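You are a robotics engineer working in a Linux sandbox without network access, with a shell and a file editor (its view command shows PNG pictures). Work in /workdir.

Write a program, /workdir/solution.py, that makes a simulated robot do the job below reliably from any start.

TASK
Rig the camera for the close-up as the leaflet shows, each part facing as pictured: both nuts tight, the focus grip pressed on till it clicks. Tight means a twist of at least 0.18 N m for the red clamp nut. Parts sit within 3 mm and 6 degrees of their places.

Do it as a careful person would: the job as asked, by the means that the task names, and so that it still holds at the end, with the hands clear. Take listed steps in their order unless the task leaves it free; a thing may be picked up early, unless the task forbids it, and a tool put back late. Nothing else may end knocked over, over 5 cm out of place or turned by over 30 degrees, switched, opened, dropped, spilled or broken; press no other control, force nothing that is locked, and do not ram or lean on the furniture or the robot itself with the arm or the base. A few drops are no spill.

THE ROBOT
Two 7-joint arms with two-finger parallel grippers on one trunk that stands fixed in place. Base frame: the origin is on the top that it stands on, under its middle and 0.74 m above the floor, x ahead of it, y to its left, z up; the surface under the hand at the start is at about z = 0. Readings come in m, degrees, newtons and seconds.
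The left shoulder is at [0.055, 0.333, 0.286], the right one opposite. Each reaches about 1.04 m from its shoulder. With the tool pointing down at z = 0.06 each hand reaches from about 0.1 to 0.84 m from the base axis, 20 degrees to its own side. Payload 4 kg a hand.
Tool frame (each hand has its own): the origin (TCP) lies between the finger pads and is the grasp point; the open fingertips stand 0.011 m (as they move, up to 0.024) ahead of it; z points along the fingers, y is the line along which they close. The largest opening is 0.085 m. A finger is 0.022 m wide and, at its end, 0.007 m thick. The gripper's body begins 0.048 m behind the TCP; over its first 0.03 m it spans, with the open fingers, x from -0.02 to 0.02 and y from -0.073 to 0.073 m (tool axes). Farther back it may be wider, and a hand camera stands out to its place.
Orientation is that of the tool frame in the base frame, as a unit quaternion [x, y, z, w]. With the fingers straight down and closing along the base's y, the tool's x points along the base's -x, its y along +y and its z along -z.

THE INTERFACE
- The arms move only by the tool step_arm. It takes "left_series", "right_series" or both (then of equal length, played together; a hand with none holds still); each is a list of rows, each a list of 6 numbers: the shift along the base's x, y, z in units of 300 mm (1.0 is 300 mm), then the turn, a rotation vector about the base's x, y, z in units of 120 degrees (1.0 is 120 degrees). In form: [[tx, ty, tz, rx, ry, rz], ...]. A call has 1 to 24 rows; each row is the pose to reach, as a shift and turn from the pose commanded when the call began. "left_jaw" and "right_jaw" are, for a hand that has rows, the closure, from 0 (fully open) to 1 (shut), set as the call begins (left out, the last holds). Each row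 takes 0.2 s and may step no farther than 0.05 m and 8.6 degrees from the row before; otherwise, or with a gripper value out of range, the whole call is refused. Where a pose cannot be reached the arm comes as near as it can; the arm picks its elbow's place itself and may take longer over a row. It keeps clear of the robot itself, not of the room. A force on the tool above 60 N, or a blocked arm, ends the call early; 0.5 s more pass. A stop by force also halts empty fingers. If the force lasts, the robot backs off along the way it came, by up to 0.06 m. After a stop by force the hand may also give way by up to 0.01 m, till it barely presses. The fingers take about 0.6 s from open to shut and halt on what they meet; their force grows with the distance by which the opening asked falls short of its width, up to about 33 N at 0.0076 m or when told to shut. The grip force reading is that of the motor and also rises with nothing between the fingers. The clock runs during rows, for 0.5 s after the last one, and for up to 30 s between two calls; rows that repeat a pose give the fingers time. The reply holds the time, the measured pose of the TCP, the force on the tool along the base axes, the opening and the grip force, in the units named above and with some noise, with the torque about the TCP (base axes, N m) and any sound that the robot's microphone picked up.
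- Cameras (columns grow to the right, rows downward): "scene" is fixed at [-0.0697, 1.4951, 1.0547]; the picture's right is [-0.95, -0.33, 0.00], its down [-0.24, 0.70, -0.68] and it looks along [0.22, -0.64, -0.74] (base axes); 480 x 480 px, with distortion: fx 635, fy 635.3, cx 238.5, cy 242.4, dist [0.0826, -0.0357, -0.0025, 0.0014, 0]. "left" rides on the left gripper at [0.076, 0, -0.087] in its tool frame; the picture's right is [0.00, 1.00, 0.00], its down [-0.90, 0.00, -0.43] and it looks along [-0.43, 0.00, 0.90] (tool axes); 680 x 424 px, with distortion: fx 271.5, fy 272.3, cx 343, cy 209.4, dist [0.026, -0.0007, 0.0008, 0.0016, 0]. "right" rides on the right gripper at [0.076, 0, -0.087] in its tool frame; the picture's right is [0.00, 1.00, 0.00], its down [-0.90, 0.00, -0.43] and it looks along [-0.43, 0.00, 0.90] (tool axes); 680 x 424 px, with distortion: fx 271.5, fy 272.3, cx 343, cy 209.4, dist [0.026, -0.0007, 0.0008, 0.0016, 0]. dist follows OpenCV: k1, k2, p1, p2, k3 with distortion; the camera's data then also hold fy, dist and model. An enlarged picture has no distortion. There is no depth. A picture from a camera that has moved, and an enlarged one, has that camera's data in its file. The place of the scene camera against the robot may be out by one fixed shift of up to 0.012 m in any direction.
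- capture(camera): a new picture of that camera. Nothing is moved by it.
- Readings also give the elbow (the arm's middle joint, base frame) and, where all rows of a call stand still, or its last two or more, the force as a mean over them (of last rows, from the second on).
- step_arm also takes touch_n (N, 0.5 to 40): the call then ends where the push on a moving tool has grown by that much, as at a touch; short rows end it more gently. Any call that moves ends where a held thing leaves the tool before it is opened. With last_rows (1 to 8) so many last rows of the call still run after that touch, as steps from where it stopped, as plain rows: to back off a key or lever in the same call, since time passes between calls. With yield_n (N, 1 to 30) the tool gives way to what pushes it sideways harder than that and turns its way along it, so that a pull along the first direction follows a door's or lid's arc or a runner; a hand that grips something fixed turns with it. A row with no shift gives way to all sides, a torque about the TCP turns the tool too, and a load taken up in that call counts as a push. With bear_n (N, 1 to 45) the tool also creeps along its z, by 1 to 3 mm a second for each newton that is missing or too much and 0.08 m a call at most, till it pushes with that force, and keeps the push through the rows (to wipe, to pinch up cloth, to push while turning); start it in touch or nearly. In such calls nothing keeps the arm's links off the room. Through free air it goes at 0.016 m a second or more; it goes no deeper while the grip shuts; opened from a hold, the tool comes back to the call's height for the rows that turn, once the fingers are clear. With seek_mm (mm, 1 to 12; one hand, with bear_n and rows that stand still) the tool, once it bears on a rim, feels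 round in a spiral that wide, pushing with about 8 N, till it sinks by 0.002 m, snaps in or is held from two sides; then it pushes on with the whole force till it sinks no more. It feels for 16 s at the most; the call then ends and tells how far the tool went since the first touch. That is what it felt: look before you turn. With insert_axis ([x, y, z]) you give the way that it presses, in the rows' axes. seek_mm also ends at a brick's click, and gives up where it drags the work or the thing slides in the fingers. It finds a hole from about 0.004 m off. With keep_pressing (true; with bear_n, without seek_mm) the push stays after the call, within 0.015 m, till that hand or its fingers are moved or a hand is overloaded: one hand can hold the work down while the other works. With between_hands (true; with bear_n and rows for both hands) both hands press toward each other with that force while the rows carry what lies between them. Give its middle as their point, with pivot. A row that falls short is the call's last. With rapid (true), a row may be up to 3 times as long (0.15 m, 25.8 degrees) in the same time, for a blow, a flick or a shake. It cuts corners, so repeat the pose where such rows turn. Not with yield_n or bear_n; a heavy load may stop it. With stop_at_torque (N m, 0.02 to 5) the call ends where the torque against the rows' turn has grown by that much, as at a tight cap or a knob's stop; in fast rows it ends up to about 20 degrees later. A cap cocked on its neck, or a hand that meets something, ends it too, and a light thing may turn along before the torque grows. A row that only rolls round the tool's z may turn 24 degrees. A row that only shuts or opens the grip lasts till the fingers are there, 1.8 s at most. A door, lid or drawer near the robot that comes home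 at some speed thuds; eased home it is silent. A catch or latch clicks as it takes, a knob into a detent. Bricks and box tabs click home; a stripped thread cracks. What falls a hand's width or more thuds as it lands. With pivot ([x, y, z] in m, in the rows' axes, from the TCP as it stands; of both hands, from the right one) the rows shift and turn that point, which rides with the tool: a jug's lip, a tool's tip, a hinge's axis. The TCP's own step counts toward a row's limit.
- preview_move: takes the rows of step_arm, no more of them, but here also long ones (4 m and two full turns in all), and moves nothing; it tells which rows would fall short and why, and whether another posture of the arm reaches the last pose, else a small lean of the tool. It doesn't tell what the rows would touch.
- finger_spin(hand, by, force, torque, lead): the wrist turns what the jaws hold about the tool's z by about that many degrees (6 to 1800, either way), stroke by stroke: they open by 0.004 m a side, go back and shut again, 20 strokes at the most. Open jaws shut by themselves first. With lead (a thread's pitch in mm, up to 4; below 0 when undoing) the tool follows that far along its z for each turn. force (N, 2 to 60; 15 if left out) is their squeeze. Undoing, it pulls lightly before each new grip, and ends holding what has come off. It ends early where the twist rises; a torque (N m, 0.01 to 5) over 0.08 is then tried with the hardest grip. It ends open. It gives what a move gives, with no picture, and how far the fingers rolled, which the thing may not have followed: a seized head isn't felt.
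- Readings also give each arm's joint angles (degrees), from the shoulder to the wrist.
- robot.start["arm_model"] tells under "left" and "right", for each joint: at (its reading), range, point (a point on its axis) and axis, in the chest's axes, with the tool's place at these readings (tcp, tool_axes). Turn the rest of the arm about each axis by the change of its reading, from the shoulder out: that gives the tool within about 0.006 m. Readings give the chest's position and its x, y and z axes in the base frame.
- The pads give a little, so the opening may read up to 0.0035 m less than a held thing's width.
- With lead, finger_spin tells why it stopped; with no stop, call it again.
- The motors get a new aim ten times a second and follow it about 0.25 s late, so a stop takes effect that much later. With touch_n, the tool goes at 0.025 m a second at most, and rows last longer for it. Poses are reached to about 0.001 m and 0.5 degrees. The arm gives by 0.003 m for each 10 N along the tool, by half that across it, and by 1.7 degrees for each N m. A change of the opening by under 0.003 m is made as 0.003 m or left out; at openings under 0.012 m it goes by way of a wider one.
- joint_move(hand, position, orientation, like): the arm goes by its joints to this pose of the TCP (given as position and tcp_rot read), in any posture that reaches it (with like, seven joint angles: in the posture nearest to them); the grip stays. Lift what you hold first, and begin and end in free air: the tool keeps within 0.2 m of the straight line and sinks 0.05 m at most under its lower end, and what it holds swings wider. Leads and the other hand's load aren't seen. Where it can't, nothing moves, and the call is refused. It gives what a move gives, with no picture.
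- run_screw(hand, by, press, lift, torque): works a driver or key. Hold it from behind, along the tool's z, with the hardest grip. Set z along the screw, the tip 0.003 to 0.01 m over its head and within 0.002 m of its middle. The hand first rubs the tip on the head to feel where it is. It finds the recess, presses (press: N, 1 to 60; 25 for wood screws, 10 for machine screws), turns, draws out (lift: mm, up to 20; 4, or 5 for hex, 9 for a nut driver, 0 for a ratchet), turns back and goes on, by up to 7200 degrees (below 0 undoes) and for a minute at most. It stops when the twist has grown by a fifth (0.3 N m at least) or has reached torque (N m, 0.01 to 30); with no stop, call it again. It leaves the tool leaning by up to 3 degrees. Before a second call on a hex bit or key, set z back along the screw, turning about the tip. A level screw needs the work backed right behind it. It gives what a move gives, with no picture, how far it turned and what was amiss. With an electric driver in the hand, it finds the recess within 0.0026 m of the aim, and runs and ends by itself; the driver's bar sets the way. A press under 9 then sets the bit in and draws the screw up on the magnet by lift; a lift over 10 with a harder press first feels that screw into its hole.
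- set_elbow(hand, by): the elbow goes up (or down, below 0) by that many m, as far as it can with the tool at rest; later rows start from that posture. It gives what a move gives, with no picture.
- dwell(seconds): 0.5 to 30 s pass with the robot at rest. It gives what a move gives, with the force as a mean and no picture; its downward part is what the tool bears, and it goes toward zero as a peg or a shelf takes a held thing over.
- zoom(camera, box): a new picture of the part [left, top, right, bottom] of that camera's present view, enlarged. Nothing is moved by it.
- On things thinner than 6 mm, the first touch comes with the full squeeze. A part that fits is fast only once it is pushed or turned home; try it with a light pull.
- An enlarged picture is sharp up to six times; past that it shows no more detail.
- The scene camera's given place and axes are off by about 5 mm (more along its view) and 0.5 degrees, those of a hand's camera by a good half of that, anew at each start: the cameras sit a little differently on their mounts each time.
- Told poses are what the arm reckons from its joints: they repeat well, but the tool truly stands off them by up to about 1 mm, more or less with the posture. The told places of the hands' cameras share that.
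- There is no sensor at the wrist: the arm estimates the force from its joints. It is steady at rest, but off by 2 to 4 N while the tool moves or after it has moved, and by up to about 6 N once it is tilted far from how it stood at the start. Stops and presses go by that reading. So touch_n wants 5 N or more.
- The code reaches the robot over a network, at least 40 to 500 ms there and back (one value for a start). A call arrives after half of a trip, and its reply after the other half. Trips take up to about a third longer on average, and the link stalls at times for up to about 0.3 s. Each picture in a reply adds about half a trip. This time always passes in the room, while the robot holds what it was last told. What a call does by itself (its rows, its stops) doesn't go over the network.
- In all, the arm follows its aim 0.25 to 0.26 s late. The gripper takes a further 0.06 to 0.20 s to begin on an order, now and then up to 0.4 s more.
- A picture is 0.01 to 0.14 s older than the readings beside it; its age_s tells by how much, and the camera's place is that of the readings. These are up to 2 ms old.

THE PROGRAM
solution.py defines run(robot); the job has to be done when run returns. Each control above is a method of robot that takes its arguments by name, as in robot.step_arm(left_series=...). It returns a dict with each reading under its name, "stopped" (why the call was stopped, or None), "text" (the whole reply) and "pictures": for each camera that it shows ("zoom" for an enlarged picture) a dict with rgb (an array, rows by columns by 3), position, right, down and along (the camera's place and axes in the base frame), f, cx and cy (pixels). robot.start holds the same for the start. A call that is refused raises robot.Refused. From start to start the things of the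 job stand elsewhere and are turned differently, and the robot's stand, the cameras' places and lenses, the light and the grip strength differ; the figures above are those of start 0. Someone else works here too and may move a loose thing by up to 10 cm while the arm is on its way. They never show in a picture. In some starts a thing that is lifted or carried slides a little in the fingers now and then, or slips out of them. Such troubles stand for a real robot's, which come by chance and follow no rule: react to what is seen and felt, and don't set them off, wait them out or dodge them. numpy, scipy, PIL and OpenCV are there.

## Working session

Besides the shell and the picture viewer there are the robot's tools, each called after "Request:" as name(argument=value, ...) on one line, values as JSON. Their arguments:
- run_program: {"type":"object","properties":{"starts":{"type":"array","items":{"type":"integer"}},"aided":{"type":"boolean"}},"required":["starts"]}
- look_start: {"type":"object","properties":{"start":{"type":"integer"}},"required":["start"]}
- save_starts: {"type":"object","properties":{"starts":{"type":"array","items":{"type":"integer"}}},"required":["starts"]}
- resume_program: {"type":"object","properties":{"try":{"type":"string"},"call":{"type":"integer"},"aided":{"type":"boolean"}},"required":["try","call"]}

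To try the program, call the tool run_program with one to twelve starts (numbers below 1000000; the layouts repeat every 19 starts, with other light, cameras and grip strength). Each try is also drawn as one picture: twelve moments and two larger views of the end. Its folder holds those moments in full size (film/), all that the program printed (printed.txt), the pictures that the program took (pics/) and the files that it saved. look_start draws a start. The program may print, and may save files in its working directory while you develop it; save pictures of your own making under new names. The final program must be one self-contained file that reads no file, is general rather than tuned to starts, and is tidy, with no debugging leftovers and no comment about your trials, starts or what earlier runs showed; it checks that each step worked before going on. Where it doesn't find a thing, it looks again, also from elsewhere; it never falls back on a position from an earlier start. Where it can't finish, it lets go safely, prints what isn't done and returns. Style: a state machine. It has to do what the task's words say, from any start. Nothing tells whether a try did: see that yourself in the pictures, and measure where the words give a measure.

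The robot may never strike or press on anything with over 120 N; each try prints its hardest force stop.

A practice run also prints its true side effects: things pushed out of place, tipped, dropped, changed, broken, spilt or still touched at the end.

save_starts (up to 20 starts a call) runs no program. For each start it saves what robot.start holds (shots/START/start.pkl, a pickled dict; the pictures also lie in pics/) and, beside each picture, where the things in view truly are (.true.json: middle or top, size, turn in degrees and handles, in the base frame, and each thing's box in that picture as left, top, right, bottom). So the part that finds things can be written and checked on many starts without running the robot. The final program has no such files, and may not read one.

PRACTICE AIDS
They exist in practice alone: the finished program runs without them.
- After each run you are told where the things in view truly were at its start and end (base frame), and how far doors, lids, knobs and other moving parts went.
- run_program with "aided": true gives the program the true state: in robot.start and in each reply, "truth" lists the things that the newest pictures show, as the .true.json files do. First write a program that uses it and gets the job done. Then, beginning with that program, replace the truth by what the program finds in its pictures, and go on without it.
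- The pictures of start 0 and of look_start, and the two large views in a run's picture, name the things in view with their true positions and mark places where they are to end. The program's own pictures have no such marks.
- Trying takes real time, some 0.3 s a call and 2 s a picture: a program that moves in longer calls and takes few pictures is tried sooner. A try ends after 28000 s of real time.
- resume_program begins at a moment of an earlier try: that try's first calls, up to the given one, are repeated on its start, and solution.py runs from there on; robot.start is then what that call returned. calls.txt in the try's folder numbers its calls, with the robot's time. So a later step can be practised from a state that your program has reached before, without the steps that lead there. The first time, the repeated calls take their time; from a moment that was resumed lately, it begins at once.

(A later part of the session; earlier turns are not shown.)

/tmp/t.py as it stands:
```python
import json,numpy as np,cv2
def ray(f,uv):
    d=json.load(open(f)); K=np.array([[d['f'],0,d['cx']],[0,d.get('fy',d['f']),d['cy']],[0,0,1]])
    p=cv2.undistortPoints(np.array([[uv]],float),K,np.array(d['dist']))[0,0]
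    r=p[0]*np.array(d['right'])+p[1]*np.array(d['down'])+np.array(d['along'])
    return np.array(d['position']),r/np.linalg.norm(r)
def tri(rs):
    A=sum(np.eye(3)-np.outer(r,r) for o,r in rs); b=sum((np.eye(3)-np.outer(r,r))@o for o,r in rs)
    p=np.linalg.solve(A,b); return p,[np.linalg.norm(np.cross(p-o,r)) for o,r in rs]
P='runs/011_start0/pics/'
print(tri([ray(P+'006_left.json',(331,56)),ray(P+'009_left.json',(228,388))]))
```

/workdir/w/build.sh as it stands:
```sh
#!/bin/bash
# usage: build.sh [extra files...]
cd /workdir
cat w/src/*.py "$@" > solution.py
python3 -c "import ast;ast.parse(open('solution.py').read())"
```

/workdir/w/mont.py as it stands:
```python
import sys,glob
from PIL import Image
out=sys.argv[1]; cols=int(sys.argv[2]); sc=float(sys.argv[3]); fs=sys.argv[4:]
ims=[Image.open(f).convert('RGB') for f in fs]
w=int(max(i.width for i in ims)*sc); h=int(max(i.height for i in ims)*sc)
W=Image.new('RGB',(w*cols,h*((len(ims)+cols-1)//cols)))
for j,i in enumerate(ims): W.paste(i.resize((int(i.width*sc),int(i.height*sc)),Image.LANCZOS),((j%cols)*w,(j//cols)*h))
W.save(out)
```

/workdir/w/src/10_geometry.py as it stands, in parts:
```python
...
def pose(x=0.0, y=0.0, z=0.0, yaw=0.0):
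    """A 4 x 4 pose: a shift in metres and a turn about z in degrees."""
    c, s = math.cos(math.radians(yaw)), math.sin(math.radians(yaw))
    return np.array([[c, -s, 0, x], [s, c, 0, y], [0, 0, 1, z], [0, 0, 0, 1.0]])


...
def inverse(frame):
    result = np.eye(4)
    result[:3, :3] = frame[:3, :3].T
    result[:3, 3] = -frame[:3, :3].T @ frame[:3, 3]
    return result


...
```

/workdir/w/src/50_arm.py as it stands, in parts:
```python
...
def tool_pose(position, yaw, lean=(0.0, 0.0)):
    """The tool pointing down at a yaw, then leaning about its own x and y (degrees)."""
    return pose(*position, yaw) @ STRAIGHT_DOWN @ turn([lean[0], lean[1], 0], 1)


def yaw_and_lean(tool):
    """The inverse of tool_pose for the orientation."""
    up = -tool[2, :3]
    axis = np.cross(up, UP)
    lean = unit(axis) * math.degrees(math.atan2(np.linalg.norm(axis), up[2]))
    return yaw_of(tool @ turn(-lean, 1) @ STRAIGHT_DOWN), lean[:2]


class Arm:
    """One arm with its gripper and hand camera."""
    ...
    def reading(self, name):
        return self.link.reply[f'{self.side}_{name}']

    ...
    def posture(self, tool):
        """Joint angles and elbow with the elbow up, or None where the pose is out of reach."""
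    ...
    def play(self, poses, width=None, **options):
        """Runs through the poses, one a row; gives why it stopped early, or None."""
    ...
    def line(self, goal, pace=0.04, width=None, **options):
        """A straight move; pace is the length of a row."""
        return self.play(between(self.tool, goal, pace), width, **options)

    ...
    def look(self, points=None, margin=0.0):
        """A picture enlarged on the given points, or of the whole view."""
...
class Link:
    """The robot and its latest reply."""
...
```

Request:
run_program(starts=[0])

```text
start 0: the program ran to its end; ended at 18 s after 8 calls; force stops 0; side effects: none; picture: runs/012_start0/film.png
truly, at the start (base frame, m): camera sled middle [0.352, 0.66, 0.032], turned -90.0 degrees; carbon rod middle [0.453, 0.66, 0.013], turned -90.0 degrees; rod clamp middle [0.14, 0.715, 0.006], turned 139.0 degrees; carbon rod middle [0.498, 0.66, 0.013], turned -90.0 degrees; rod clamp middle [0.151, 0.609, 0.006], turned -65.0 degrees; film camera middle [0.108, 0.906, 0.041], turned -152.0 degrees; macro lens middle [0.433, 0.883, 0.025], turned -126.0 degrees; filter hood middle [0.414, 0.985, 0.039], turned -9.0 degrees; orange lens filter middle [0.485, 0.46, 0.047], turned -90.0 degrees; green lens filter middle [0.485, 0.42, 0.047], turned -90.0 degrees; memory cartridge middle [0.485, 0.34, 0.022], turned -90.0 degrees; camera battery middle [0.166, 1.007, 0.025], turned 154.0 degrees; accessory bar middle [0.386, 0.401, 0.013], turned 168.0 degrees; little monitor middle [0.166, 0.488, 0.026], turned -73.0 degrees; camera microphone middle [0.249, 0.507, 0.021], turned -88.0 degrees; camera floodlight middle [0.242, 0.283, 0.023], turned -171.0 degrees
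truly, at the end (base frame, m): camera sled middle [0.352, 0.66, 0.032], turned -90.0 degrees; carbon rod middle [0.453, 0.66, 0.013], turned -90.0 degrees; rod clamp middle [0.14, 0.715, 0.006], turned 139.0 degrees; carbon rod middle [0.498, 0.66, 0.013], turned -90.0 degrees; rod clamp middle [0.151, 0.609, 0.006], turned -65.0 degrees; film camera middle [0.108, 0.906, 0.041], turned -152.0 degrees; macro lens middle [0.433, 0.883, 0.025], turned -126.0 degrees; filter hood middle [0.414, 0.985, 0.039], turned -9.0 degrees; orange lens filter middle [0.485, 0.46, 0.047], turned -90.0 degrees; green lens filter middle [0.485, 0.42, 0.047], turned -90.0 degrees; memory cartridge middle [0.485, 0.34, 0.022], turned -90.0 degrees; camera battery middle [0.166, 1.007, 0.025], turned 154.0 degrees; accessory bar middle [0.386, 0.401, 0.013], turned 168.0 degrees; little monitor middle [0.166, 0.488, 0.026], turned -73.0 degrees; camera microphone middle [0.249, 0.507, 0.021], turned -88.0 degrees; camera floodlight middle [0.242, 0.283, 0.023], turned -171.0 degrees
joint_move was refused: it found no way there; nothing moved
None [-82.6, 17.0, -30.1, 64.1, -98.2, 96.8, 76.8]
None [-83.9, 35.4, -38.8, 88.2, -91.0, 96.5, 114.9]
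None [-63.2, 12.2, -48.1, 52.7, -78.0, 97.6, 61.7]
```

```bash
cd /workdir; ls runs/012_start0/pics; python3 w/mont.py w/a.png 2 1 $(ls runs/012_start0/pics/*_left.png | tail -n +2)
```

```text
000_left.json
000_left.png
000_right.json
000_right.png
000_scene.json
000_scene.png
005_left.json
005_left.png
007_left.json
007_left.png
010_left.json
010_left.png
```

View /workdir/w/a.png

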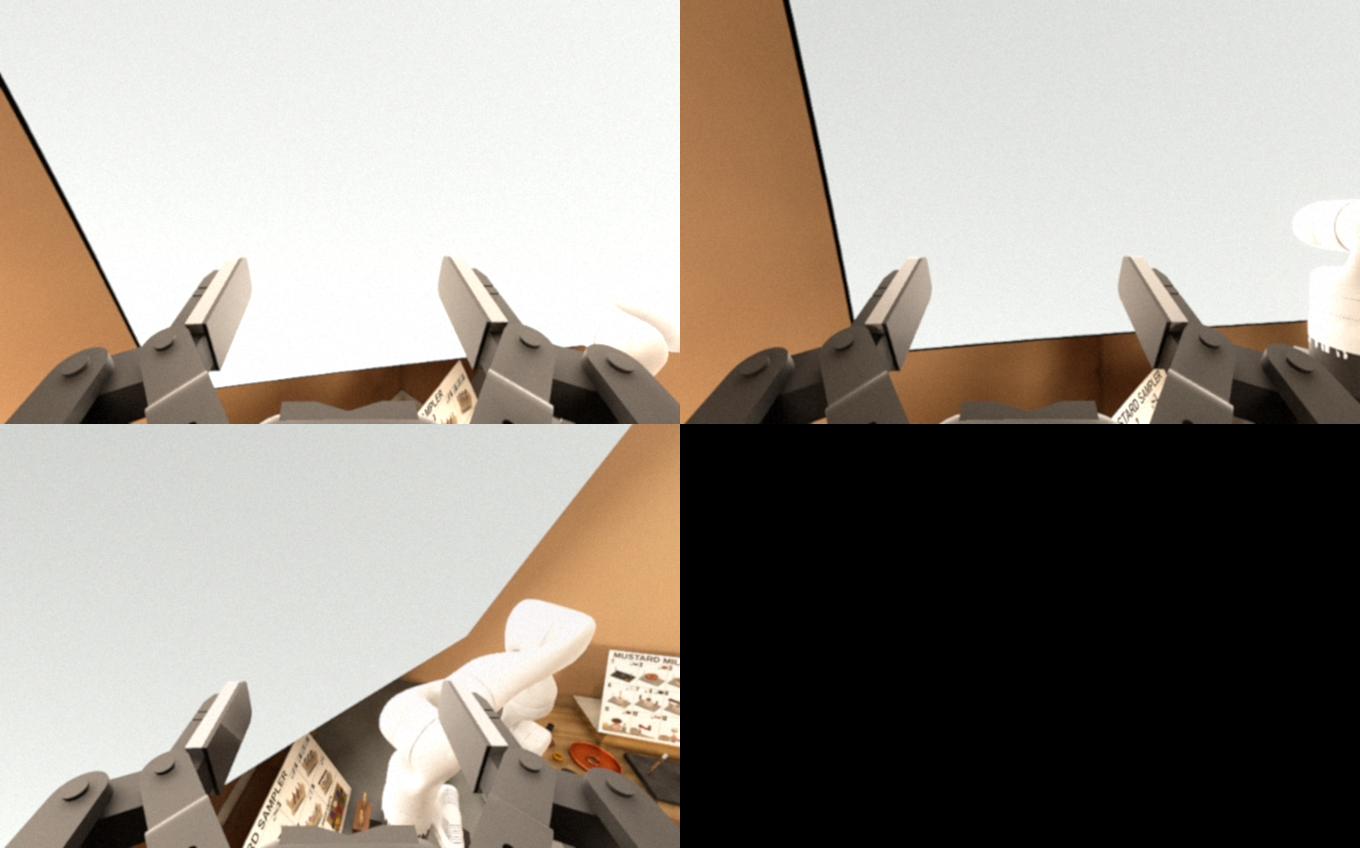

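```bash
cd /workdir; cat >> /tmp/t.py <<'E'
from scipy.optimize import least_squares
Q='runs/012_start0/pics/'
left=[(P+'006_left.json',(317,0)),(P+'006_left.json',(331,56)),(P+'009_left.json',(72,0)),(P+'009_left.json',(228,388)),(Q+'005_left.json',(0,76)),(Q+'005_left.json',(140,346)),(Q+'007_left.json',(108,0)),(Q+'007_left.json',(172,320))]
bot=[(P+'006_left.json',(331,56)),(P+'006_left.json',(679,186)),(Q+'005_left.json',(217,388)),(Q+'005_left.json',(460,359)),(Q+'007_left.json',(230,351)),(Q+'007_left.json',(627,320)),(Q+'010_left.json',(235,357)),(Q+'010_left.json',(467,213))]
right=[(Q+'010_left.json',(467,213)),(Q+'010_left.json',(630,0))]
def geo(p):
    C=p[:3];u=np.array([np.cos(p[3]),np.sin(p[3]),0]);h=np.array([u[1],-u[0],0]);v=h*np.sin(p[4])+np.array([0,0,np.cos(p[4])]);return C,u,v
def res(p):
    C,u,v=geo(p);r=[]
    for L,A,d in((left,C,v),(bot,C,u),(right,C+u*p[5],v)):
        for f,uv in L:
            o,ry=ray(f,uv);n=np.cross(A-o,d);r.append(ry@n/np.linalg.norm(n)*271)
    return r
s=least_squares(res,[1.05,.47,.365,-2.2,.5,1.5]);print(s.x,np.degrees(s.x[3:5]),np.round(s.fun,1))
C,u,v=geo(s.x);n=np.cross(u,v);print(C,u,v,n,C+u*s.x[5])
for q in [(0.45,-0.07,0.67),(0.374,0.038,0.67),(0.5,0.2,.7),(0.6,0.3,.6),(0.2,-0.72,.66),(0.25,-0.33,0.7),(0.06,-0.33,0.7)]: print(q,(np.array(q)-C)@np.c_[n,u,v])
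E
python3 /tmp/t.py
```

```text
(array([1.0529192 , 0.47207707, 0.36494767]), [np.float64(0.0017759162389185575), np.float64(0.0017759162389185)])
[ 1.04754673  0.47270016  0.3680197  -2.20826342  0.32511863  1.43311135] [-126.52417427   18.62792545] [ 0.4 -0.4  0.5  1.3 -1.   0.4 -0.6 -0.2  0.2 -0.5  0.4 -0.5  1.  -2.
  1.9 -0.3  0.8 -0.6]
[1.04754673 0.47270016 0.3680197 ] [-0.5951619  -0.80360582  0.        ] [-0.25668874  0.19010733  0.94761284] [-0.76150719  0.56398306 -0.31942121] [ 0.19461346 -0.67895646  0.3680197 ]
(0.45, -0.07, 0.67) [0.05250352 0.79175405 0.33637265]
(0.374, 0.038, 0.67) [0.17128824 0.75019693 0.37641259]
(0.5, 0.2, 0.7) [0.15712095 0.54502239 0.40329558]
(0.6, 0.3, 0.6) [0.16931066 0.40514561 0.30187615]
(0.2, -0.72, 0.66) [-0.12051445  1.46288831  0.26749894]
(0.25, -0.33, 0.7) [0.04858673 1.11972395 0.36671088]
(0.06, -0.33, 0.7) [0.1932731  1.23280471 0.41548174]
```

```bash
cd /workdir
python3 w/mont.py w/a.png 3 1 shots/2/pics/000_scene.png shots/16/pics/000_scene.png shots/18/pics/000_scene.png shots/1/pics/000_scene.png shots/13/pics/000_scene.png shots/11/pics/000_scene.png
```

```text
(no output)
```

View /workdir/w/a.png

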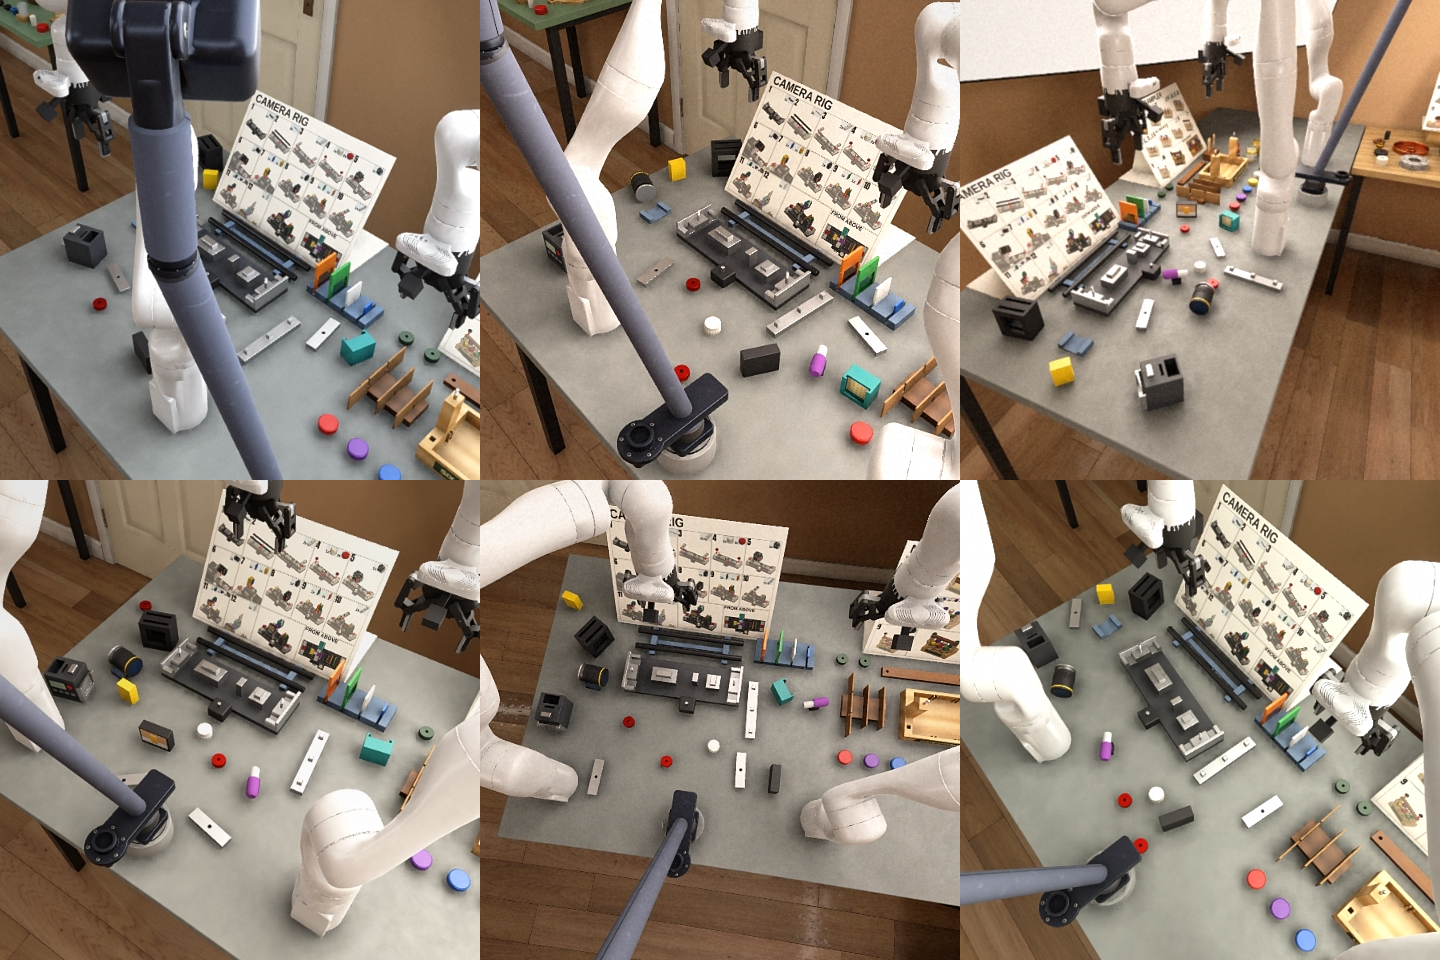

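```bash
cd /workdir; cat > /tmp/t2.py <<'E'
exec(open('/tmp/t.py').read().split("P='runs")[0])
from scipy.optimize import least_squares
S=lambda s:f'shots/{s}/pics/000_scene.json'
print('pole foot',tri([ray(S(16),(203,410)),ray(S(1),(137,322)),ray(S(13),(205,345)),ray(S(18),(362,172))]))
print('front',tri([ray(S(16),(235,383)),ray(S(1),(160,296)),ray(S(13),(205,313))]))
print('ring',tri([ray(S(16),(158,437)),ray(S(1),(107,365)),ray(S(13),(200,385))]))
print('joint',tri([ray(S(16),(12,48)),ray(S(2),(172,270))]))
o,r=ray(S(2),(160,130));print(o+r*(-o[1]/r[1]));o,r=ray(S(2),(160,40));print(o+r*(-o[1]/r[1]));o,r=ray(S(18),(448,0));print(o+r*(-o[1]/r[1]))
E
python3 /tmp/t2.py
cat > w/exp_survey.py <<'E'

import pickle, os
def keep(name, v):
    os.makedirs('my', exist_ok=True)
    cv2.imwrite(f'my/{name}.png', v.rgb[..., ::-1]); pickle.dump((v.frame, v.f, v.centre, [b[1] for b in v.blockers]), open(f'my/{name}.pkl', 'wb'))
def polar(arm, r, az, z, roll=0, lean=0):
    return tool_pose([*(arm.shoulder[:2] + r * np.array([math.cos(math.radians(az)), math.sin(math.radians(az))])), z], az + 180 + roll, (0, lean))
def co(arm, t):
    d = t[:2, 3] - arm.shoulder[:2]; y, l = yaw_and_lean(t)
    return np.r_[np.hypot(*d), math.degrees(math.atan2(d[1], d[0])), t[2, 3], y, l]
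def swing(arm, goal):
    a = arm.tool
    c0, c1 = co(arm, a), co(arm, goal)
    q0 = arm.posture(a)[0][6]; q0 += round((arm.reading('joint angles')[6] - q0) / 360) * 360
    q1 = arm.posture(goal)[0][6]
    want = c0[3] + (c1[1] - c0[1]) - arm.sign * (q1 - q0)
    c1[3] += round((want - c1[3]) / 360) * 360
    n = int(max(np.hypot(np.hypot(c1[0] - c0[0], c1[2] - c0[2]), math.radians(c1[1] - c0[1]) * max(c0[0], c1[0])) / .044, np.linalg.norm(c1[3:] - c0[3:]) / 7.5)) + 1
    P = []
    for i in range(n):
        c = c0 + (c1 - c0) * (i + 1) / n
        P.append(tool_pose([*(arm.shoulder[:2] + c[0] * np.array([math.cos(math.radians(c[1])), math.sin(math.radians(c[1]))])), c[2]], c[3], c[4:]))
    r = arm.play(P)
    if r: print('swing', r, arm.reading('joint angles'))
def run(robot):
    link = Link(robot); L, R = Arm(link, 'left'), Arm(link, 'right')
    for a in (R, L):
        t = a.tool; t[2, 3] = 0.36; a.line(t)
    y = [t for t in robot.start['truth'] if t['name'].startswith('green')][0]['centre'][1] + 0.24
    c = co(R, R.tool)
    t = R.tool; t[:2, 3] = R.shoulder[:2] + (t[:2, 3] - R.shoulder[:2]) * 0.27 / c[0]; R.line(t)
    az = min(c[1], math.degrees(math.asin(np.clip((y - 0.62 + 0.33) / 0.27, -0.87, 1))))
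    t = pose(*R.shoulder) @ pose(yaw=az - c[1]) @ inverse(pose(*R.shoulder)) @ R.tool
    swing(R, t)
    for k, (r, az, z, lean) in enumerate([(0.3, 100, 0.37, 0), (0.53, 70, 0.37, 12), (0.3, 60, 0.37, 0), (0.55, 35, 0.37, 12), (0.3, 10, 0.37, 0), (0.55, -2, 0.37, 12), (0.3, -35, 0.37, 0), (0.56, -35, 0.37, 15), (0.45, -68, 0.37, 0), (0.68, -55, 0.37, 25)]):
        g = polar(L, r, az, z, 0, lean)
        if g[1, 3] < y - 0.4 or g[1, 3] > y + 0.5: continue
        swing(L, g)
        keep(f's{k}', L.look())
    swing(L, tool_pose([0.4, y, 0.36], 180, (0, 30)))
    keep('leaf', L.look(np.array([[0.525, y - 0.22, 0], [0.525, y + 0.22, 0], [0.66, y - 0.22, 0.28], [0.66, y + 0.22, 0.28]])))
E
w/build.sh w/exp_survey.py
```

```text
pole foot (array([ 0.00013043, -0.00767108,  0.10833531]), [np.float64(0.006146686057106953), np.float64(0.016109722863302735), np.float64(0.009291400155544223), np.float64(0.014576398247153543)])
front (array([ 0.06737763, -0.00725445,  0.12175001]), [np.float64(0.003919922698495263), np.float64(0.005533235418710621), np.float64(0.007994396355040663)])
ring (array([-0.08319889, -0.02313558,  0.14961459]), [np.float64(0.0009911428700808034), np.float64(0.007564825443416786), np.float64(0.006973831526726489)])
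joint (array([-0.14841643,  0.00843589,  0.70698489]), [np.float64(0.008224301824291111), np.float64(0.008224301824291146)])
[-0.16191478  0.          0.81813918]
[-0.15676579  0.          0.86618638]
[-0.12673941  0.          0.58019619]
```

Request:
run_program(starts=[0,1,2,3,4,5,6,7,8,9,10,11], aided=true)

```text
start 0: the program ran to its end; ended at 25 s after 18 calls; force stops 0; side effects: none; picture: runs/013_start0/film.png
truly, at the start (base frame, m): camera sled middle [0.352, 0.66, 0.032], turned -90.0 degrees; carbon rod middle [0.453, 0.66, 0.013], turned -90.0 degrees; rod clamp middle [0.14, 0.715, 0.006], turned 139.0 degrees; carbon rod middle [0.498, 0.66, 0.013], turned -90.0 degrees; rod clamp middle [0.151, 0.609, 0.006], turned -65.0 degrees; film camera middle [0.108, 0.906, 0.041], turned -152.0 degrees; macro lens middle [0.433, 0.883, 0.025], turned -126.0 degrees; filter hood middle [0.414, 0.985, 0.039], turned -9.0 degrees; orange lens filter middle [0.485, 0.46, 0.047], turned -90.0 degrees; green lens filter middle [0.485, 0.42, 0.047], turned -90.0 degrees; memory cartridge middle [0.485, 0.34, 0.022], turned -90.0 degrees; camera battery middle [0.166, 1.007, 0.025], turned 154.0 degrees; accessory bar middle [0.386, 0.401, 0.013], turned 168.0 degrees; little monitor middle [0.166, 0.488, 0.026], turned -73.0 degrees; camera microphone middle [0.249, 0.507, 0.021], turned -88.0 degrees; camera floodlight middle [0.242, 0.283, 0.023], turned -171.0 degrees
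truly, at the end (base frame, m): camera sled middle [0.352, 0.66, 0.032], turned -90.0 degrees; carbon rod middle [0.453, 0.66, 0.013], turned -90.0 degrees; rod clamp middle [0.14, 0.715, 0.006], turned 139.0 degrees; carbon rod middle [0.498, 0.66, 0.013], turned -90.0 degrees; rod clamp middle [0.151, 0.609, 0.006], turned -65.0 degrees; film camera middle [0.108, 0.906, 0.041], turned -152.0 degrees; macro lens middle [0.433, 0.883, 0.025], turned -126.0 degrees; filter hood middle [0.414, 0.985, 0.039], turned -9.0 degrees; orange lens filter middle [0.485, 0.46, 0.047], turned -90.0 degrees; green lens filter middle [0.485, 0.42, 0.047], turned -90.0 degrees; memory cartridge middle [0.485, 0.34, 0.022], turned -90.0 degrees; camera battery middle [0.166, 1.007, 0.025], turned 154.0 degrees; accessory bar middle [0.386, 0.401, 0.013], turned 168.0 degrees; little monitor middle [0.166, 0.488, 0.026], turned -73.0 degrees; camera microphone middle [0.249, 0.507, 0.021], turned -88.0 degrees; camera floodlight middle [0.242, 0.283, 0.023], turned -171.0 degrees

start 1: the program ran to its end; ended at 37 s after 19 calls; force stops 0; side effects: none; picture: runs/013_start1/film.png
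truly, at the start (base frame, m): camera sled middle [0.352, 0.06, 0.032], turned -90.0 degrees; carbon rod middle [0.453, 0.06, 0.013], turned -90.0 degrees; rod clamp middle [0.058, 0.102, 0.006], turned 39.0 degrees; carbon rod middle [0.498, 0.06, 0.013], turned -90.0 degrees; rod clamp middle [0.069, -0.096, 0.006], turned 170.0 degrees; film camera middle [0.181, 0.351, 0.041], turned -74.0 degrees; macro lens middle [0.293, 0.295, 0.029], turned -97.0 degrees; filter hood middle [0.405, 0.283, 0.039], turned -160.0 degrees; orange lens filter middle [0.485, -0.14, 0.047], turned -90.0 degrees; green lens filter middle [0.485, -0.18, 0.047], turned -90.0 degrees; memory cartridge middle [0.485, -0.26, 0.022], turned -90.0 degrees; camera battery middle [0.228, 0.233, 0.025], turned -4.0 degrees; accessory bar middle [0.3, -0.185, 0.013], turned -83.0 degrees; little monitor middle [0.17, 0.106, 0.026], turned -81.0 degrees; camera microphone middle [0.186, -0.12, 0.021], turned -155.0 degrees; camera floodlight middle [0.389, -0.287, 0.023], turned 12.0 degrees
truly, at the end (base frame, m): camera sled middle [0.352, 0.06, 0.032], turned -90.0 degrees; carbon rod middle [0.453, 0.06, 0.013], turned -90.0 degrees; rod clamp middle [0.058, 0.102, 0.006], turned 39.0 degrees; carbon rod middle [0.498, 0.06, 0.013], turned -90.0 degrees; rod clamp middle [0.069, -0.096, 0.006], turned 170.0 degrees; film camera middle [0.181, 0.351, 0.041], turned -74.0 degrees; macro lens middle [0.293, 0.295, 0.029], turned -97.0 degrees; filter hood middle [0.405, 0.283, 0.039], turned -160.0 degrees; orange lens filter middle [0.485, -0.14, 0.047], turned -90.0 degrees; green lens filter middle [0.485, -0.18, 0.047], turned -90.0 degrees; memory cartridge middle [0.485, -0.26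, 0.022], turned -90.0 degrees; camera battery middle [0.228, 0.233, 0.025], turned -4.0 degrees; accessory bar middle [0.3, -0.185, 0.013], turned -83.0 degrees; little monitor middle [0.17, 0.106, 0.026], turned -81.0 degrees; camera microphone middle [0.186, -0.12, 0.021], turned -155.0 degrees; camera floodlight middle [0.389, -0.287, 0.023], turned 12.0 degrees

start 2: the program ran to its end; ended at 33 s after 18 calls; force stops 0; side effects: none; picture: runs/013_start2/film.png
truly, at the start (base frame, m): camera sled middle [0.352, 0.56, 0.032], turned -90.0 degrees; carbon rod middle [0.453, 0.56, 0.013], turned -90.0 degrees; rod clamp middle [0.169, 0.692, 0.006], turned -16.0 degrees; carbon rod middle [0.498, 0.56, 0.013], turned -90.0 degrees; rod clamp middle [0.379, 0.268, 0.006], turned 97.0 degrees; film camera middle [0.159, 0.81, 0.041], turned 113.0 degrees; macro lens middle [0.413, 0.831, 0.025], turned 101.0 degrees; filter hood middle [0.62, 0.898, 0.039], turned 162.0 degrees; orange lens filter middle [0.485, 0.36, 0.047], turned -90.0 degrees; green lens filter middle [0.485, 0.32, 0.047], turned -90.0 degrees; memory cartridge middle [0.485, 0.24, 0.022], turned -90.0 degrees; camera battery middle [0.556, 0.819, 0.025], turned -144.0 degrees; accessory bar middle [0.288, 0.333, 0.013], turned -92.0 degrees; little monitor middle [0.077, 0.465, 0.026], turned 78.0 degrees; camera microphone middle [0.246, 0.455, 0.021], turned 85.0 degrees; camera floodlight middle [0.391, 0.19, 0.023], turned 73.0 degrees
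truly, at the end (base frame, m): camera sled middle [0.352, 0.56, 0.032], turned -90.0 degrees; carbon rod middle [0.453, 0.56, 0.013], turned -90.0 degrees; rod clamp middle [0.169, 0.692, 0.006], turned -16.0 degrees; carbon rod middle [0.498, 0.56, 0.013], turned -90.0 degrees; rod clamp middle [0.379, 0.268, 0.006], turned 97.0 degrees; film camera middle [0.159, 0.81, 0.041], turned 113.0 degrees; macro lens middle [0.413, 0.831, 0.025], turned 101.0 degrees; filter hood middle [0.62, 0.898, 0.039], turned 162.0 degrees; orange lens filter middle [0.485, 0.36, 0.047], turned -90.0 degrees; green lens filter middle [0.485, 0.32, 0.047], turned -90.0 degrees; memory cartridge middle [0.485, 0.24, 0.022], turned -90.0 degrees; camera battery middle [0.556, 0.819, 0.025], turned -144.0 degrees; accessory bar middle [0.288, 0.333, 0.013], turned -92.0 degrees; little monitor middle [0.077, 0.465, 0.026], turned 78.0 degrees; camera microphone middle [0.246, 0.455, 0.021], turned 85.0 degrees; camera floodlight middle [0.391, 0.19, 0.023], turned 73.0 degrees

start 3: the program ran to its end; ended at 37 s after 22 calls; force stops 0; side effects: none; picture: runs/013_start3/film.png
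truly, at the start (base frame, m): camera sled middle [0.352, 0.36, 0.032], turned -90.0 degrees; carbon rod middle [0.453, 0.36, 0.013], turned -90.0 degrees; rod clamp middle [0.322, 0.549, 0.006], turned -97.0 degrees; carbon rod middle [0.498, 0.36, 0.013], turned -90.0 degrees; rod clamp middle [0.407, 0.135, 0.006], turned -158.0 degrees; film camera middle [0.112, 0.53, 0.041], turned -126.0 degrees; macro lens middle [0.219, 0.42, 0.025], turned -55.0 degrees; filter hood middle [0.597, 0.655, 0.039], turned -136.0 degrees; orange lens filter middle [0.485, 0.16, 0.047], turned -90.0 degrees; green lens filter middle [0.485, 0.12, 0.047], turned -90.0 degrees; memory cartridge middle [0.485, 0.04, 0.022], turned -90.0 degrees; camera battery middle [0.205, 0.593, 0.025], turned 28.0 degrees; accessory bar middle [0.203, 0.279, 0.013], turned 16.0 degrees; little monitor middle [0.138, 0.027, 0.026], turned 113.0 degrees; camera microphone middle [0.25, 0.034, 0.021], turned 148.0 degrees; camera floodlight middle [0.271, 0.136, 0.023], turned -103.0 degrees
truly, at the end (base frame, m): camera sled middle [0.352, 0.36, 0.032], turned -90.0 degrees; carbon rod middle [0.453, 0.36, 0.013], turned -90.0 degrees; rod clamp middle [0.322, 0.549, 0.006], turned -97.0 degrees; carbon rod middle [0.498, 0.36, 0.013], turned -90.0 degrees; rod clamp middle [0.407, 0.135, 0.006], turned -158.0 degrees; film camera middle [0.112, 0.53, 0.041], turned -126.0 degrees; macro lens middle [0.219, 0.42, 0.025], turned -55.0 degrees; filter hood middle [0.597, 0.655, 0.039], turned -136.0 degrees; orange lens filter middle [0.485, 0.16, 0.047], turned -90.0 degrees; green lens filter middle [0.485, 0.12, 0.047], turned -90.0 degrees; memory cartridge middle [0.485, 0.04, 0.022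], turned -90.0 degrees; camera battery middle [0.205, 0.593, 0.025], turned 28.0 degrees; accessory bar middle [0.203, 0.279, 0.013], turned 16.0 degrees; little monitor middle [0.138, 0.027, 0.026], turned 113.0 degrees; camera microphone middle [0.25, 0.034, 0.021], turned 148.0 degrees; camera floodlight middle [0.271, 0.136, 0.023], turned -103.0 degrees

start 4: the program ran to its end; ended at 36 s after 19 calls; force stops 0; side effects: none; picture: runs/013_start4/film.png
truly, at the start (base frame, m): camera sled middle [0.352, 0.06, 0.032], turned -90.0 degrees; carbon rod middle [0.453, 0.06, 0.013], turned -90.0 degrees; rod clamp middle [0.202, 0.234, 0.006], turned -42.0 degrees; carbon rod middle [0.498, 0.06, 0.013], turned -90.0 degrees; rod clamp middle [0.245, -0.159, 0.006], turned -78.0 degrees; film camera middle [0.188, 0.063, 0.041], turned -44.0 degrees; macro lens middle [0.236, 0.368, 0.025], turned 87.0 degrees; filter hood middle [0.511, 0.324, 0.039], turned 73.0 degrees; orange lens filter middle [0.485, -0.14, 0.047], turned -90.0 degrees; green lens filter middle [0.485, -0.18, 0.047], turned -90.0 degrees; memory cartridge middle [0.485, -0.26, 0.022], turned -90.0 degrees; camera battery middle [0.297, 0.247, 0.025], turned 76.0 degrees; accessory bar middle [0.354, -0.26, 0.013], turned 157.0 degrees; little monitor middle [0.115, -0.043, 0.026], turned -37.0 degrees; camera microphone middle [0.234, -0.086, 0.021], turned -63.0 degrees; white diffuser middle [0.485, -0.22, 0.034], turned -90.0 degrees
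truly, at the end (base frame, m): camera sled middle [0.352, 0.06, 0.032], turned -90.0 degrees; carbon rod middle [0.453, 0.06, 0.013], turned -90.0 degrees; rod clamp middle [0.202, 0.234, 0.006], turned -42.0 degrees; carbon rod middle [0.498, 0.06, 0.013], turned -90.0 degrees; rod clamp middle [0.245, -0.159, 0.006], turned -78.0 degrees; film camera middle [0.188, 0.063, 0.041], turned -44.0 degrees; macro lens middle [0.236, 0.368, 0.025], turned 87.0 degrees; filter hood middle [0.511, 0.324, 0.039], turned 73.0 degrees; orange lens filter middle [0.485, -0.14, 0.047], turned -90.0 degrees; green lens filter middle [0.485, -0.18, 0.047], turned -90.0 degrees; memory cartridge middle [0.485, -0.26, 0.022], turned -90.0 degrees; camera battery middle [0.297, 0.247, 0.025], turned 76.0 degrees; accessory bar middle [0.354, -0.26, 0.013], turned 157.0 degrees; little monitor middle [0.115, -0.043, 0.026], turned -37.0 degrees; camera microphone middle [0.234, -0.086, 0.021], turned -63.0 degrees; white diffuser middle [0.485, -0.22, 0.034], turned -90.0 degrees

start 5: the program ran to its end; ended at 35 s after 19 calls; force stops 0; side effects: none; picture: runs/013_start5/film.png
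truly, at the start (base frame, m): camera sled middle [0.352, 0.06, 0.032], turned -90.0 degrees; carbon rod middle [0.453, 0.06, 0.013], turned -90.0 degrees; rod clamp middle [0.195, 0.11, 0.006], turned 60.0 degrees; carbon rod middle [0.498, 0.06, 0.013], turned -90.0 degrees; rod clamp middle [0.386, -0.253, 0.006], turned 144.0 degrees; film camera middle [0.204, 0.374, 0.041], turned -13.0 degrees; macro lens middle [0.092, 0.13, 0.025], turned 55.0 degrees; filter hood middle [0.63, 0.35, 0.039], turned -125.0 degrees; orange lens filter middle [0.485, -0.14, 0.047], turned -90.0 degrees; green lens filter middle [0.485, -0.18, 0.047], turned -90.0 degrees; memory cartridge middle [0.485, -0.26, 0.022], turned -90.0 degrees; camera battery middle [0.174, 0.208, 0.025], turned -32.0 degrees; accessory bar middle [0.287, -0.152, 0.013], turned -86.0 degrees; little monitor middle [0.104, -0.048, 0.026], turned 81.0 degrees; camera microphone middle [0.154, -0.25, 0.021], turned 28.0 degrees; camera floodlight middle [0.052, -0.161, 0.023], turned 118.0 degrees
truly, at the end (base frame, m): camera sled middle [0.352, 0.06, 0.032], turned -90.0 degrees; carbon rod middle [0.453, 0.06, 0.013], turned -90.0 degrees; rod clamp middle [0.195, 0.11, 0.006], turned 60.0 degrees; carbon rod middle [0.498, 0.06, 0.013], turned -90.0 degrees; rod clamp middle [0.386, -0.253, 0.006], turned 144.0 degrees; film camera middle [0.204, 0.374, 0.041], turned -13.0 degrees; macro lens middle [0.092, 0.13, 0.025], turned 55.0 degrees; filter hood middle [0.63, 0.35, 0.039], turned -125.0 degrees; orange lens filter middle [0.485, -0.14, 0.047], turned -90.0 degrees; green lens filter middle [0.485, -0.18, 0.047], turned -90.0 degrees; memory cartridge middle [0.485, -0.26, 0.022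], turned -90.0 degrees; camera battery middle [0.174, 0.208, 0.025], turned -32.0 degrees; accessory bar middle [0.287, -0.152, 0.013], turned -86.0 degrees; little monitor middle [0.104, -0.048, 0.026], turned 81.0 degrees; camera microphone middle [0.154, -0.25, 0.021], turned 28.0 degrees; camera floodlight middle [0.052, -0.161, 0.023], turned 118.0 degrees

start 6: the program ran to its end; ended at 31 s after 22 calls; force stops 0; side effects: none; picture: runs/013_start6/film.png
truly, at the start (base frame, m): camera sled middle [0.326, 0.359, 0.032], turned -91.0 degrees; carbon rod middle [0.439, 0.354, 0.013], turned -91.0 degrees; rod clamp middle [0.154, 0.436, 0.006], turned -108.0 degrees; carbon rod middle [0.484, 0.354, 0.013], turned -91.0 degrees; rod clamp middle [0.168, 0.178, 0.006], turned -117.0 degrees; macro lens middle [0.529, 0.643, 0.025], turned 150.0 degrees; filter hood middle [0.378, 0.7, 0.039], turned -57.0 degrees; orange lens filter middle [0.485, 0.16, 0.047], turned -90.0 degrees; green lens filter middle [0.485, 0.12, 0.047], turned -90.0 degrees; memory cartridge middle [0.485, 0.04, 0.022], turned -90.0 degrees; camera battery middle [0.402, 0.583, 0.025], turned 8.0 degrees; accessory bar middle [0.309, 0.169, 0.013], turned -91.0 degrees; little monitor middle [0.36, -0.006, 0.026], turned -162.0 degrees; camera microphone middle [0.267, 0.059, 0.021], turned 19.0 degrees; camera floodlight middle [0.366, 0.084, 0.023], turned 50.0 degrees; white diffuser middle [0.485, 0.08, 0.034], turned -90.0 degrees
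truly, at the end (base frame, m): camera sled middle [0.326, 0.359, 0.032], turned -91.0 degrees; carbon rod middle [0.439, 0.354, 0.013], turned -91.0 degrees; rod clamp middle [0.154, 0.436, 0.006], turned -108.0 degrees; carbon rod middle [0.484, 0.354, 0.013], turned -91.0 degrees; rod clamp middle [0.168, 0.178, 0.006], turned -117.0 degrees; macro lens middle [0.529, 0.643, 0.025], turned 150.0 degrees; filter hood middle [0.378, 0.7, 0.039], turned -57.0 degrees; orange lens filter middle [0.485, 0.16, 0.047], turned -90.0 degrees; green lens filter middle [0.485, 0.12, 0.047], turned -90.0 degrees; memory cartridge middle [0.485, 0.04, 0.022], turned -90.0 degrees; camera battery middle [0.402, 0.583, 0.025], turned 8.0 degrees; accessory bar middle [0.309, 0.169, 0.013], turned -91.0 degrees; little monitor middle [0.36, -0.006, 0.026], turned -162.0 degrees; camera microphone middle [0.267, 0.059, 0.021], turned 19.0 degrees; camera floodlight middle [0.366, 0.084, 0.023], turned 50.0 degrees; white diffuser middle [0.485, 0.08, 0.034], turned -90.0 degrees

start 7: the program ran to its end; ended at 41 s after 25 calls; force stops 0; side effects: none; picture: runs/013_start7/film.png
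truly, at the start (base frame, m): camera sled middle [0.352, 0.16, 0.032], turned -90.0 degrees; carbon rod middle [0.453, 0.16, 0.013], turned -90.0 degrees; rod clamp middle [0.238, 0.184, 0.006], turned 25.0 degrees; carbon rod middle [0.498, 0.16, 0.013], turned -90.0 degrees; rod clamp middle [0.325, -0.059, 0.006], turned 176.0 degrees; film camera middle [0.109, 0.437, 0.041], turned 178.0 degrees; macro lens middle [0.595, 0.455, 0.025], turned -13.0 degrees; filter hood middle [0.311, 0.503, 0.039], turned 75.0 degrees; orange lens filter middle [0.485, -0.04, 0.047], turned -90.0 degrees; green lens filter middle [0.485, -0.08, 0.047], turned -90.0 degrees; memory cartridge middle [0.485, -0.16, 0.022], turned -90.0 degrees; camera battery middle [0.499, 0.422, 0.025], turned 132.0 degrees; accessory bar middle [0.112, 0.086, 0.013], turned 154.0 degrees; little monitor middle [0.024, -0.096, 0.026], turned 17.0 degrees; camera microphone middle [0.345, -0.158, 0.021], turned -130.0 degrees; camera floodlight middle [0.218, -0.138, 0.023], turned 116.0 degrees
truly, at the end (base frame, m): camera sled middle [0.352, 0.16, 0.032], turned -90.0 degrees; carbon rod middle [0.453, 0.16, 0.013], turned -90.0 degrees; rod clamp middle [0.238, 0.184, 0.006], turned 25.0 degrees; carbon rod middle [0.498, 0.16, 0.013], turned -90.0 degrees; rod clamp middle [0.325, -0.059, 0.006], turned 176.0 degrees; film camera middle [0.109, 0.437, 0.041], turned 178.0 degrees; macro lens middle [0.595, 0.455, 0.025], turned -13.0 degrees; filter hood middle [0.311, 0.503, 0.039], turned 75.0 degrees; orange lens filter middle [0.485, -0.04, 0.047], turned -90.0 degrees; green lens filter middle [0.485, -0.08, 0.047], turned -90.0 degrees; memory cartridge middle [0.485, -0.16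, 0.022], turned -90.0 degrees; camera battery middle [0.499, 0.422, 0.025], turned 132.0 degrees; accessory bar middle [0.112, 0.086, 0.013], turned 154.0 degrees; little monitor middle [0.024, -0.096, 0.026], turned 17.0 degrees; camera microphone middle [0.345, -0.158, 0.021], turned -130.0 degrees; camera floodlight middle [0.218, -0.138, 0.023], turned 116.0 degrees

start 8: the program ran to its end; ended at 42 s after 25 calls; force stops 0; side effects: none; picture: runs/013_start8/film.png
truly, at the start (base frame, m): camera sled middle [0.352, 0.16, 0.032], turned -90.0 degrees; carbon rod middle [0.453, 0.16, 0.013], turned -90.0 degrees; rod clamp middle [0.444, 0.49, 0.006], turned -42.0 degrees; carbon rod middle [0.498, 0.16, 0.013], turned -90.0 degrees; rod clamp middle [0.204, 0.114, 0.006], turned -41.0 degrees; film camera middle [0.189, 0.44, 0.041], turned -32.0 degrees; macro lens middle [0.226, 0.265, 0.025], turned 176.0 degrees; filter hood middle [0.453, 0.38, 0.039], turned -2.0 degrees; orange lens filter middle [0.485, -0.04, 0.047], turned -90.0 degrees; green lens filter middle [0.485, -0.08, 0.047], turned -90.0 degrees; memory cartridge middle [0.485, -0.16, 0.022], turned -90.0 degrees; camera battery middle [0.534, 0.417, 0.025], turned -170.0 degrees; accessory bar middle [0.276, -0.055, 0.013], turned -96.0 degrees; little monitor middle [0.248, -0.118, 0.026], turned 170.0 degrees; camera microphone middle [0.109, 0.077, 0.021], turned -40.0 degrees; camera floodlight middle [0.34, -0.166, 0.023], turned 161.0 degrees
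truly, at the end (base frame, m): camera sled middle [0.352, 0.16, 0.032], turned -90.0 degrees; carbon rod middle [0.453, 0.16, 0.013], turned -90.0 degrees; rod clamp middle [0.444, 0.49, 0.006], turned -42.0 degrees; carbon rod middle [0.498, 0.16, 0.013], turned -90.0 degrees; rod clamp middle [0.204, 0.114, 0.006], turned -41.0 degrees; film camera middle [0.189, 0.44, 0.041], turned -32.0 degrees; macro lens middle [0.226, 0.265, 0.025], turned 176.0 degrees; filter hood middle [0.453, 0.38, 0.039], turned -2.0 degrees; orange lens filter middle [0.485, -0.04, 0.047], turned -90.0 degrees; green lens filter middle [0.485, -0.08, 0.047], turned -90.0 degrees; memory cartridge middle [0.485, -0.16, 0.022], turned -90.0 degrees; camera battery middle [0.534, 0.417, 0.025], turned -170.0 degrees; accessory bar middle [0.276, -0.055, 0.013], turned -96.0 degrees; little monitor middle [0.248, -0.118, 0.026], turned 170.0 degrees; camera microphone middle [0.109, 0.077, 0.021], turned -40.0 degrees; camera floodlight middle [0.34, -0.166, 0.023], turned 161.0 degrees

start 9: the program ran to its end; ended at 33 s after 19 calls; force stops 0; side effects: none; picture: runs/013_start9/film.png
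truly, at the start (base frame, m): camera sled middle [0.343, 0.071, 0.032], turned -88.0 degrees; carbon rod middle [0.453, 0.06, 0.013], turned -90.0 degrees; rod clamp middle [0.174, -0.058, 0.006], turned -162.0 degrees; carbon rod middle [0.498, 0.06, 0.013], turned -90.0 degrees; rod clamp middle [0.3, -0.281, 0.006], turned 155.0 degrees; film camera middle [0.132, 0.198, 0.041], turned -48.0 degrees; macro lens middle [0.335, 0.393, 0.025], turned -150.0 degrees; filter hood middle [0.549, 0.329, 0.039], turned 97.0 degrees; orange lens filter middle [0.485, -0.14, 0.047], turned -90.0 degrees; green lens filter middle [0.485, -0.18, 0.047], turned -90.0 degrees; memory cartridge middle [0.485, -0.26, 0.022], turned -90.0 degrees; camera battery middle [0.443, 0.288, 0.025], turned 150.0 degrees; accessory bar middle [0.307, -0.161, 0.013], turned -83.0 degrees; little monitor middle [0.196, 0.055, 0.026], turned -129.0 degrees; camera microphone middle [0.093, -0.102, 0.021], turned -118.0 degrees; camera floodlight middle [0.395, -0.309, 0.023], turned -101.0 degrees
truly, at the end (base frame, m): camera sled middle [0.343, 0.071, 0.032], turned -88.0 degrees; carbon rod middle [0.453, 0.06, 0.013], turned -90.0 degrees; rod clamp middle [0.174, -0.058, 0.006], turned -162.0 degrees; carbon rod middle [0.498, 0.06, 0.013], turned -90.0 degrees; rod clamp middle [0.3, -0.281, 0.006], turned 155.0 degrees; film camera middle [0.132, 0.198, 0.041], turned -48.0 degrees; macro lens middle [0.335, 0.393, 0.025], turned -150.0 degrees; filter hood middle [0.549, 0.329, 0.039], turned 97.0 degrees; orange lens filter middle [0.485, -0.14, 0.047], turned -90.0 degrees; green lens filter middle [0.485, -0.18, 0.047], turned -90.0 degrees; memory cartridge middle [0.485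, -0.26, 0.022], turned -90.0 degrees; camera battery middle [0.443, 0.288, 0.025], turned 150.0 degrees; accessory bar middle [0.307, -0.161, 0.013], turned -83.0 degrees; little monitor middle [0.196, 0.055, 0.026], turned -129.0 degrees; camera microphone middle [0.093, -0.102, 0.021], turned -118.0 degrees; camera floodlight middle [0.395, -0.309, 0.023], turned -101.0 degrees

start 10: the program ran to its end; ended at 43 s after 25 calls; force stops 0; side effects: none; picture: runs/013_start10/film.png
truly, at the start (base frame, m): camera sled middle [0.352, 0.16, 0.032], turned -90.0 degrees; carbon rod middle [0.453, 0.16, 0.013], turned -90.0 degrees; rod clamp middle [0.15, 0.18, 0.006], turned 119.0 degrees; carbon rod middle [0.498, 0.16, 0.013], turned -90.0 degrees; rod clamp middle [0.155, -0.111, 0.006], turned -153.0 degrees; film camera middle [0.21, 0.434, 0.041], turned -90.0 degrees; macro lens middle [0.314, 0.425, 0.029], turned -75.0 degrees; filter hood middle [0.449, 0.436, 0.039], turned -108.0 degrees; orange lens filter middle [0.485, -0.04, 0.047], turned -90.0 degrees; green lens filter middle [0.485, -0.08, 0.047], turned -90.0 degrees; memory cartridge middle [0.485, -0.16, 0.022], turned -90.0 degrees; camera battery middle [0.546, 0.504, 0.025], turned -49.0 degrees; accessory bar middle [0.347, -0.042, 0.013], turned -93.0 degrees; little monitor middle [0.367, -0.214, 0.026], turned -142.0 degrees; camera microphone middle [0.247, -0.202, 0.021], turned 159.0 degrees; camera floodlight middle [0.371, -0.114, 0.023], turned -1.0 degrees
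truly, at the end (base frame, m): camera sled middle [0.352, 0.16, 0.032], turned -90.0 degrees; carbon rod middle [0.453, 0.16, 0.013], turned -90.0 degrees; rod clamp middle [0.15, 0.18, 0.006], turned 119.0 degrees; carbon rod middle [0.498, 0.16, 0.013], turned -90.0 degrees; rod clamp middle [0.155, -0.111, 0.006], turned -153.0 degrees; film camera middle [0.21, 0.434, 0.041], turned -90.0 degrees; macro lens middle [0.314, 0.425, 0.029], turned -75.0 degrees; filter hood middle [0.449, 0.436, 0.039], turned -108.0 degrees; orange lens filter middle [0.485, -0.04, 0.047], turned -90.0 degrees; green lens filter middle [0.485, -0.08, 0.047], turned -90.0 degrees; memory cartridge middle [0.485, -0.16, 0.022], turned -90.0 degrees; camera battery middle [0.546, 0.504, 0.025], turned -49.0 degrees; accessory bar middle [0.347, -0.042, 0.013], turned -93.0 degrees; little monitor middle [0.367, -0.214, 0.026], turned -142.0 degrees; camera microphone middle [0.247, -0.202, 0.021], turned 159.0 degrees; camera floodlight middle [0.371, -0.114, 0.023], turned -1.0 degrees

start 11: the program ran to its end; ended at 40 s after 23 calls; force stops 0; side effects: none; picture: runs/013_start11/film.png
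truly, at the start (base frame, m): camera sled middle [0.316, 0.247, 0.032], turned -97.0 degrees; carbon rod middle [0.453, 0.26, 0.013], turned -90.0 degrees; rod clamp middle [0.296, 0.594, 0.006], turned 142.0 degrees; carbon rod middle [0.498, 0.26, 0.013], turned -90.0 degrees; rod clamp middle [0.323, -0.089, 0.006], turned -96.0 degrees; film camera middle [0.166, 0.553, 0.041], turned 85.0 degrees; macro lens middle [0.163, 0.431, 0.025], turned -132.0 degrees; filter hood middle [0.457, 0.502, 0.039], turned 106.0 degrees; orange lens filter middle [0.485, 0.06, 0.047], turned -90.0 degrees; green lens filter middle [0.485, 0.02, 0.047], turned -90.0 degrees; memory cartridge middle [0.485, -0.06, 0.022], turned -90.0 degrees; camera battery middle [0.384, 0.584, 0.025], turned 57.0 degrees; accessory bar middle [0.335, 0.047, 0.013], turned -93.0 degrees; little monitor middle [0.171, 0.007, 0.026], turned 162.0 degrees; camera microphone middle [0.148, 0.229, 0.021], turned -129.0 degrees; camera floodlight middle [0.636, -0.063, 0.023], turned 158.0 degrees
truly, at the end (base frame, m): camera sled middle [0.316, 0.247, 0.032], turned -97.0 degrees; carbon rod middle [0.453, 0.26, 0.013], turned -90.0 degrees; rod clamp middle [0.296, 0.594, 0.006], turned 142.0 degrees; carbon rod middle [0.498, 0.26, 0.013], turned -90.0 degrees; rod clamp middle [0.323, -0.089, 0.006], turned -96.0 degrees; film camera middle [0.166, 0.553, 0.041], turned 85.0 degrees; macro lens middle [0.163, 0.431, 0.025], turned -132.0 degrees; filter hood middle [0.457, 0.502, 0.039], turned 106.0 degrees; orange lens filter middle [0.485, 0.06, 0.047], turned -90.0 degrees; green lens filter middle [0.485, 0.02, 0.047], turned -90.0 degrees; memory cartridge middle [0.485, -0.06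, 0.022], turned -90.0 degrees; camera battery middle [0.384, 0.584, 0.025], turned 57.0 degrees; accessory bar middle [0.335, 0.047, 0.013], turned -93.0 degrees; little monitor middle [0.171, 0.007, 0.026], turned 162.0 degrees; camera microphone middle [0.148, 0.229, 0.021], turned -129.0 degrees; camera floodlight middle [0.636, -0.063, 0.023], turned 158.0 degrees
```

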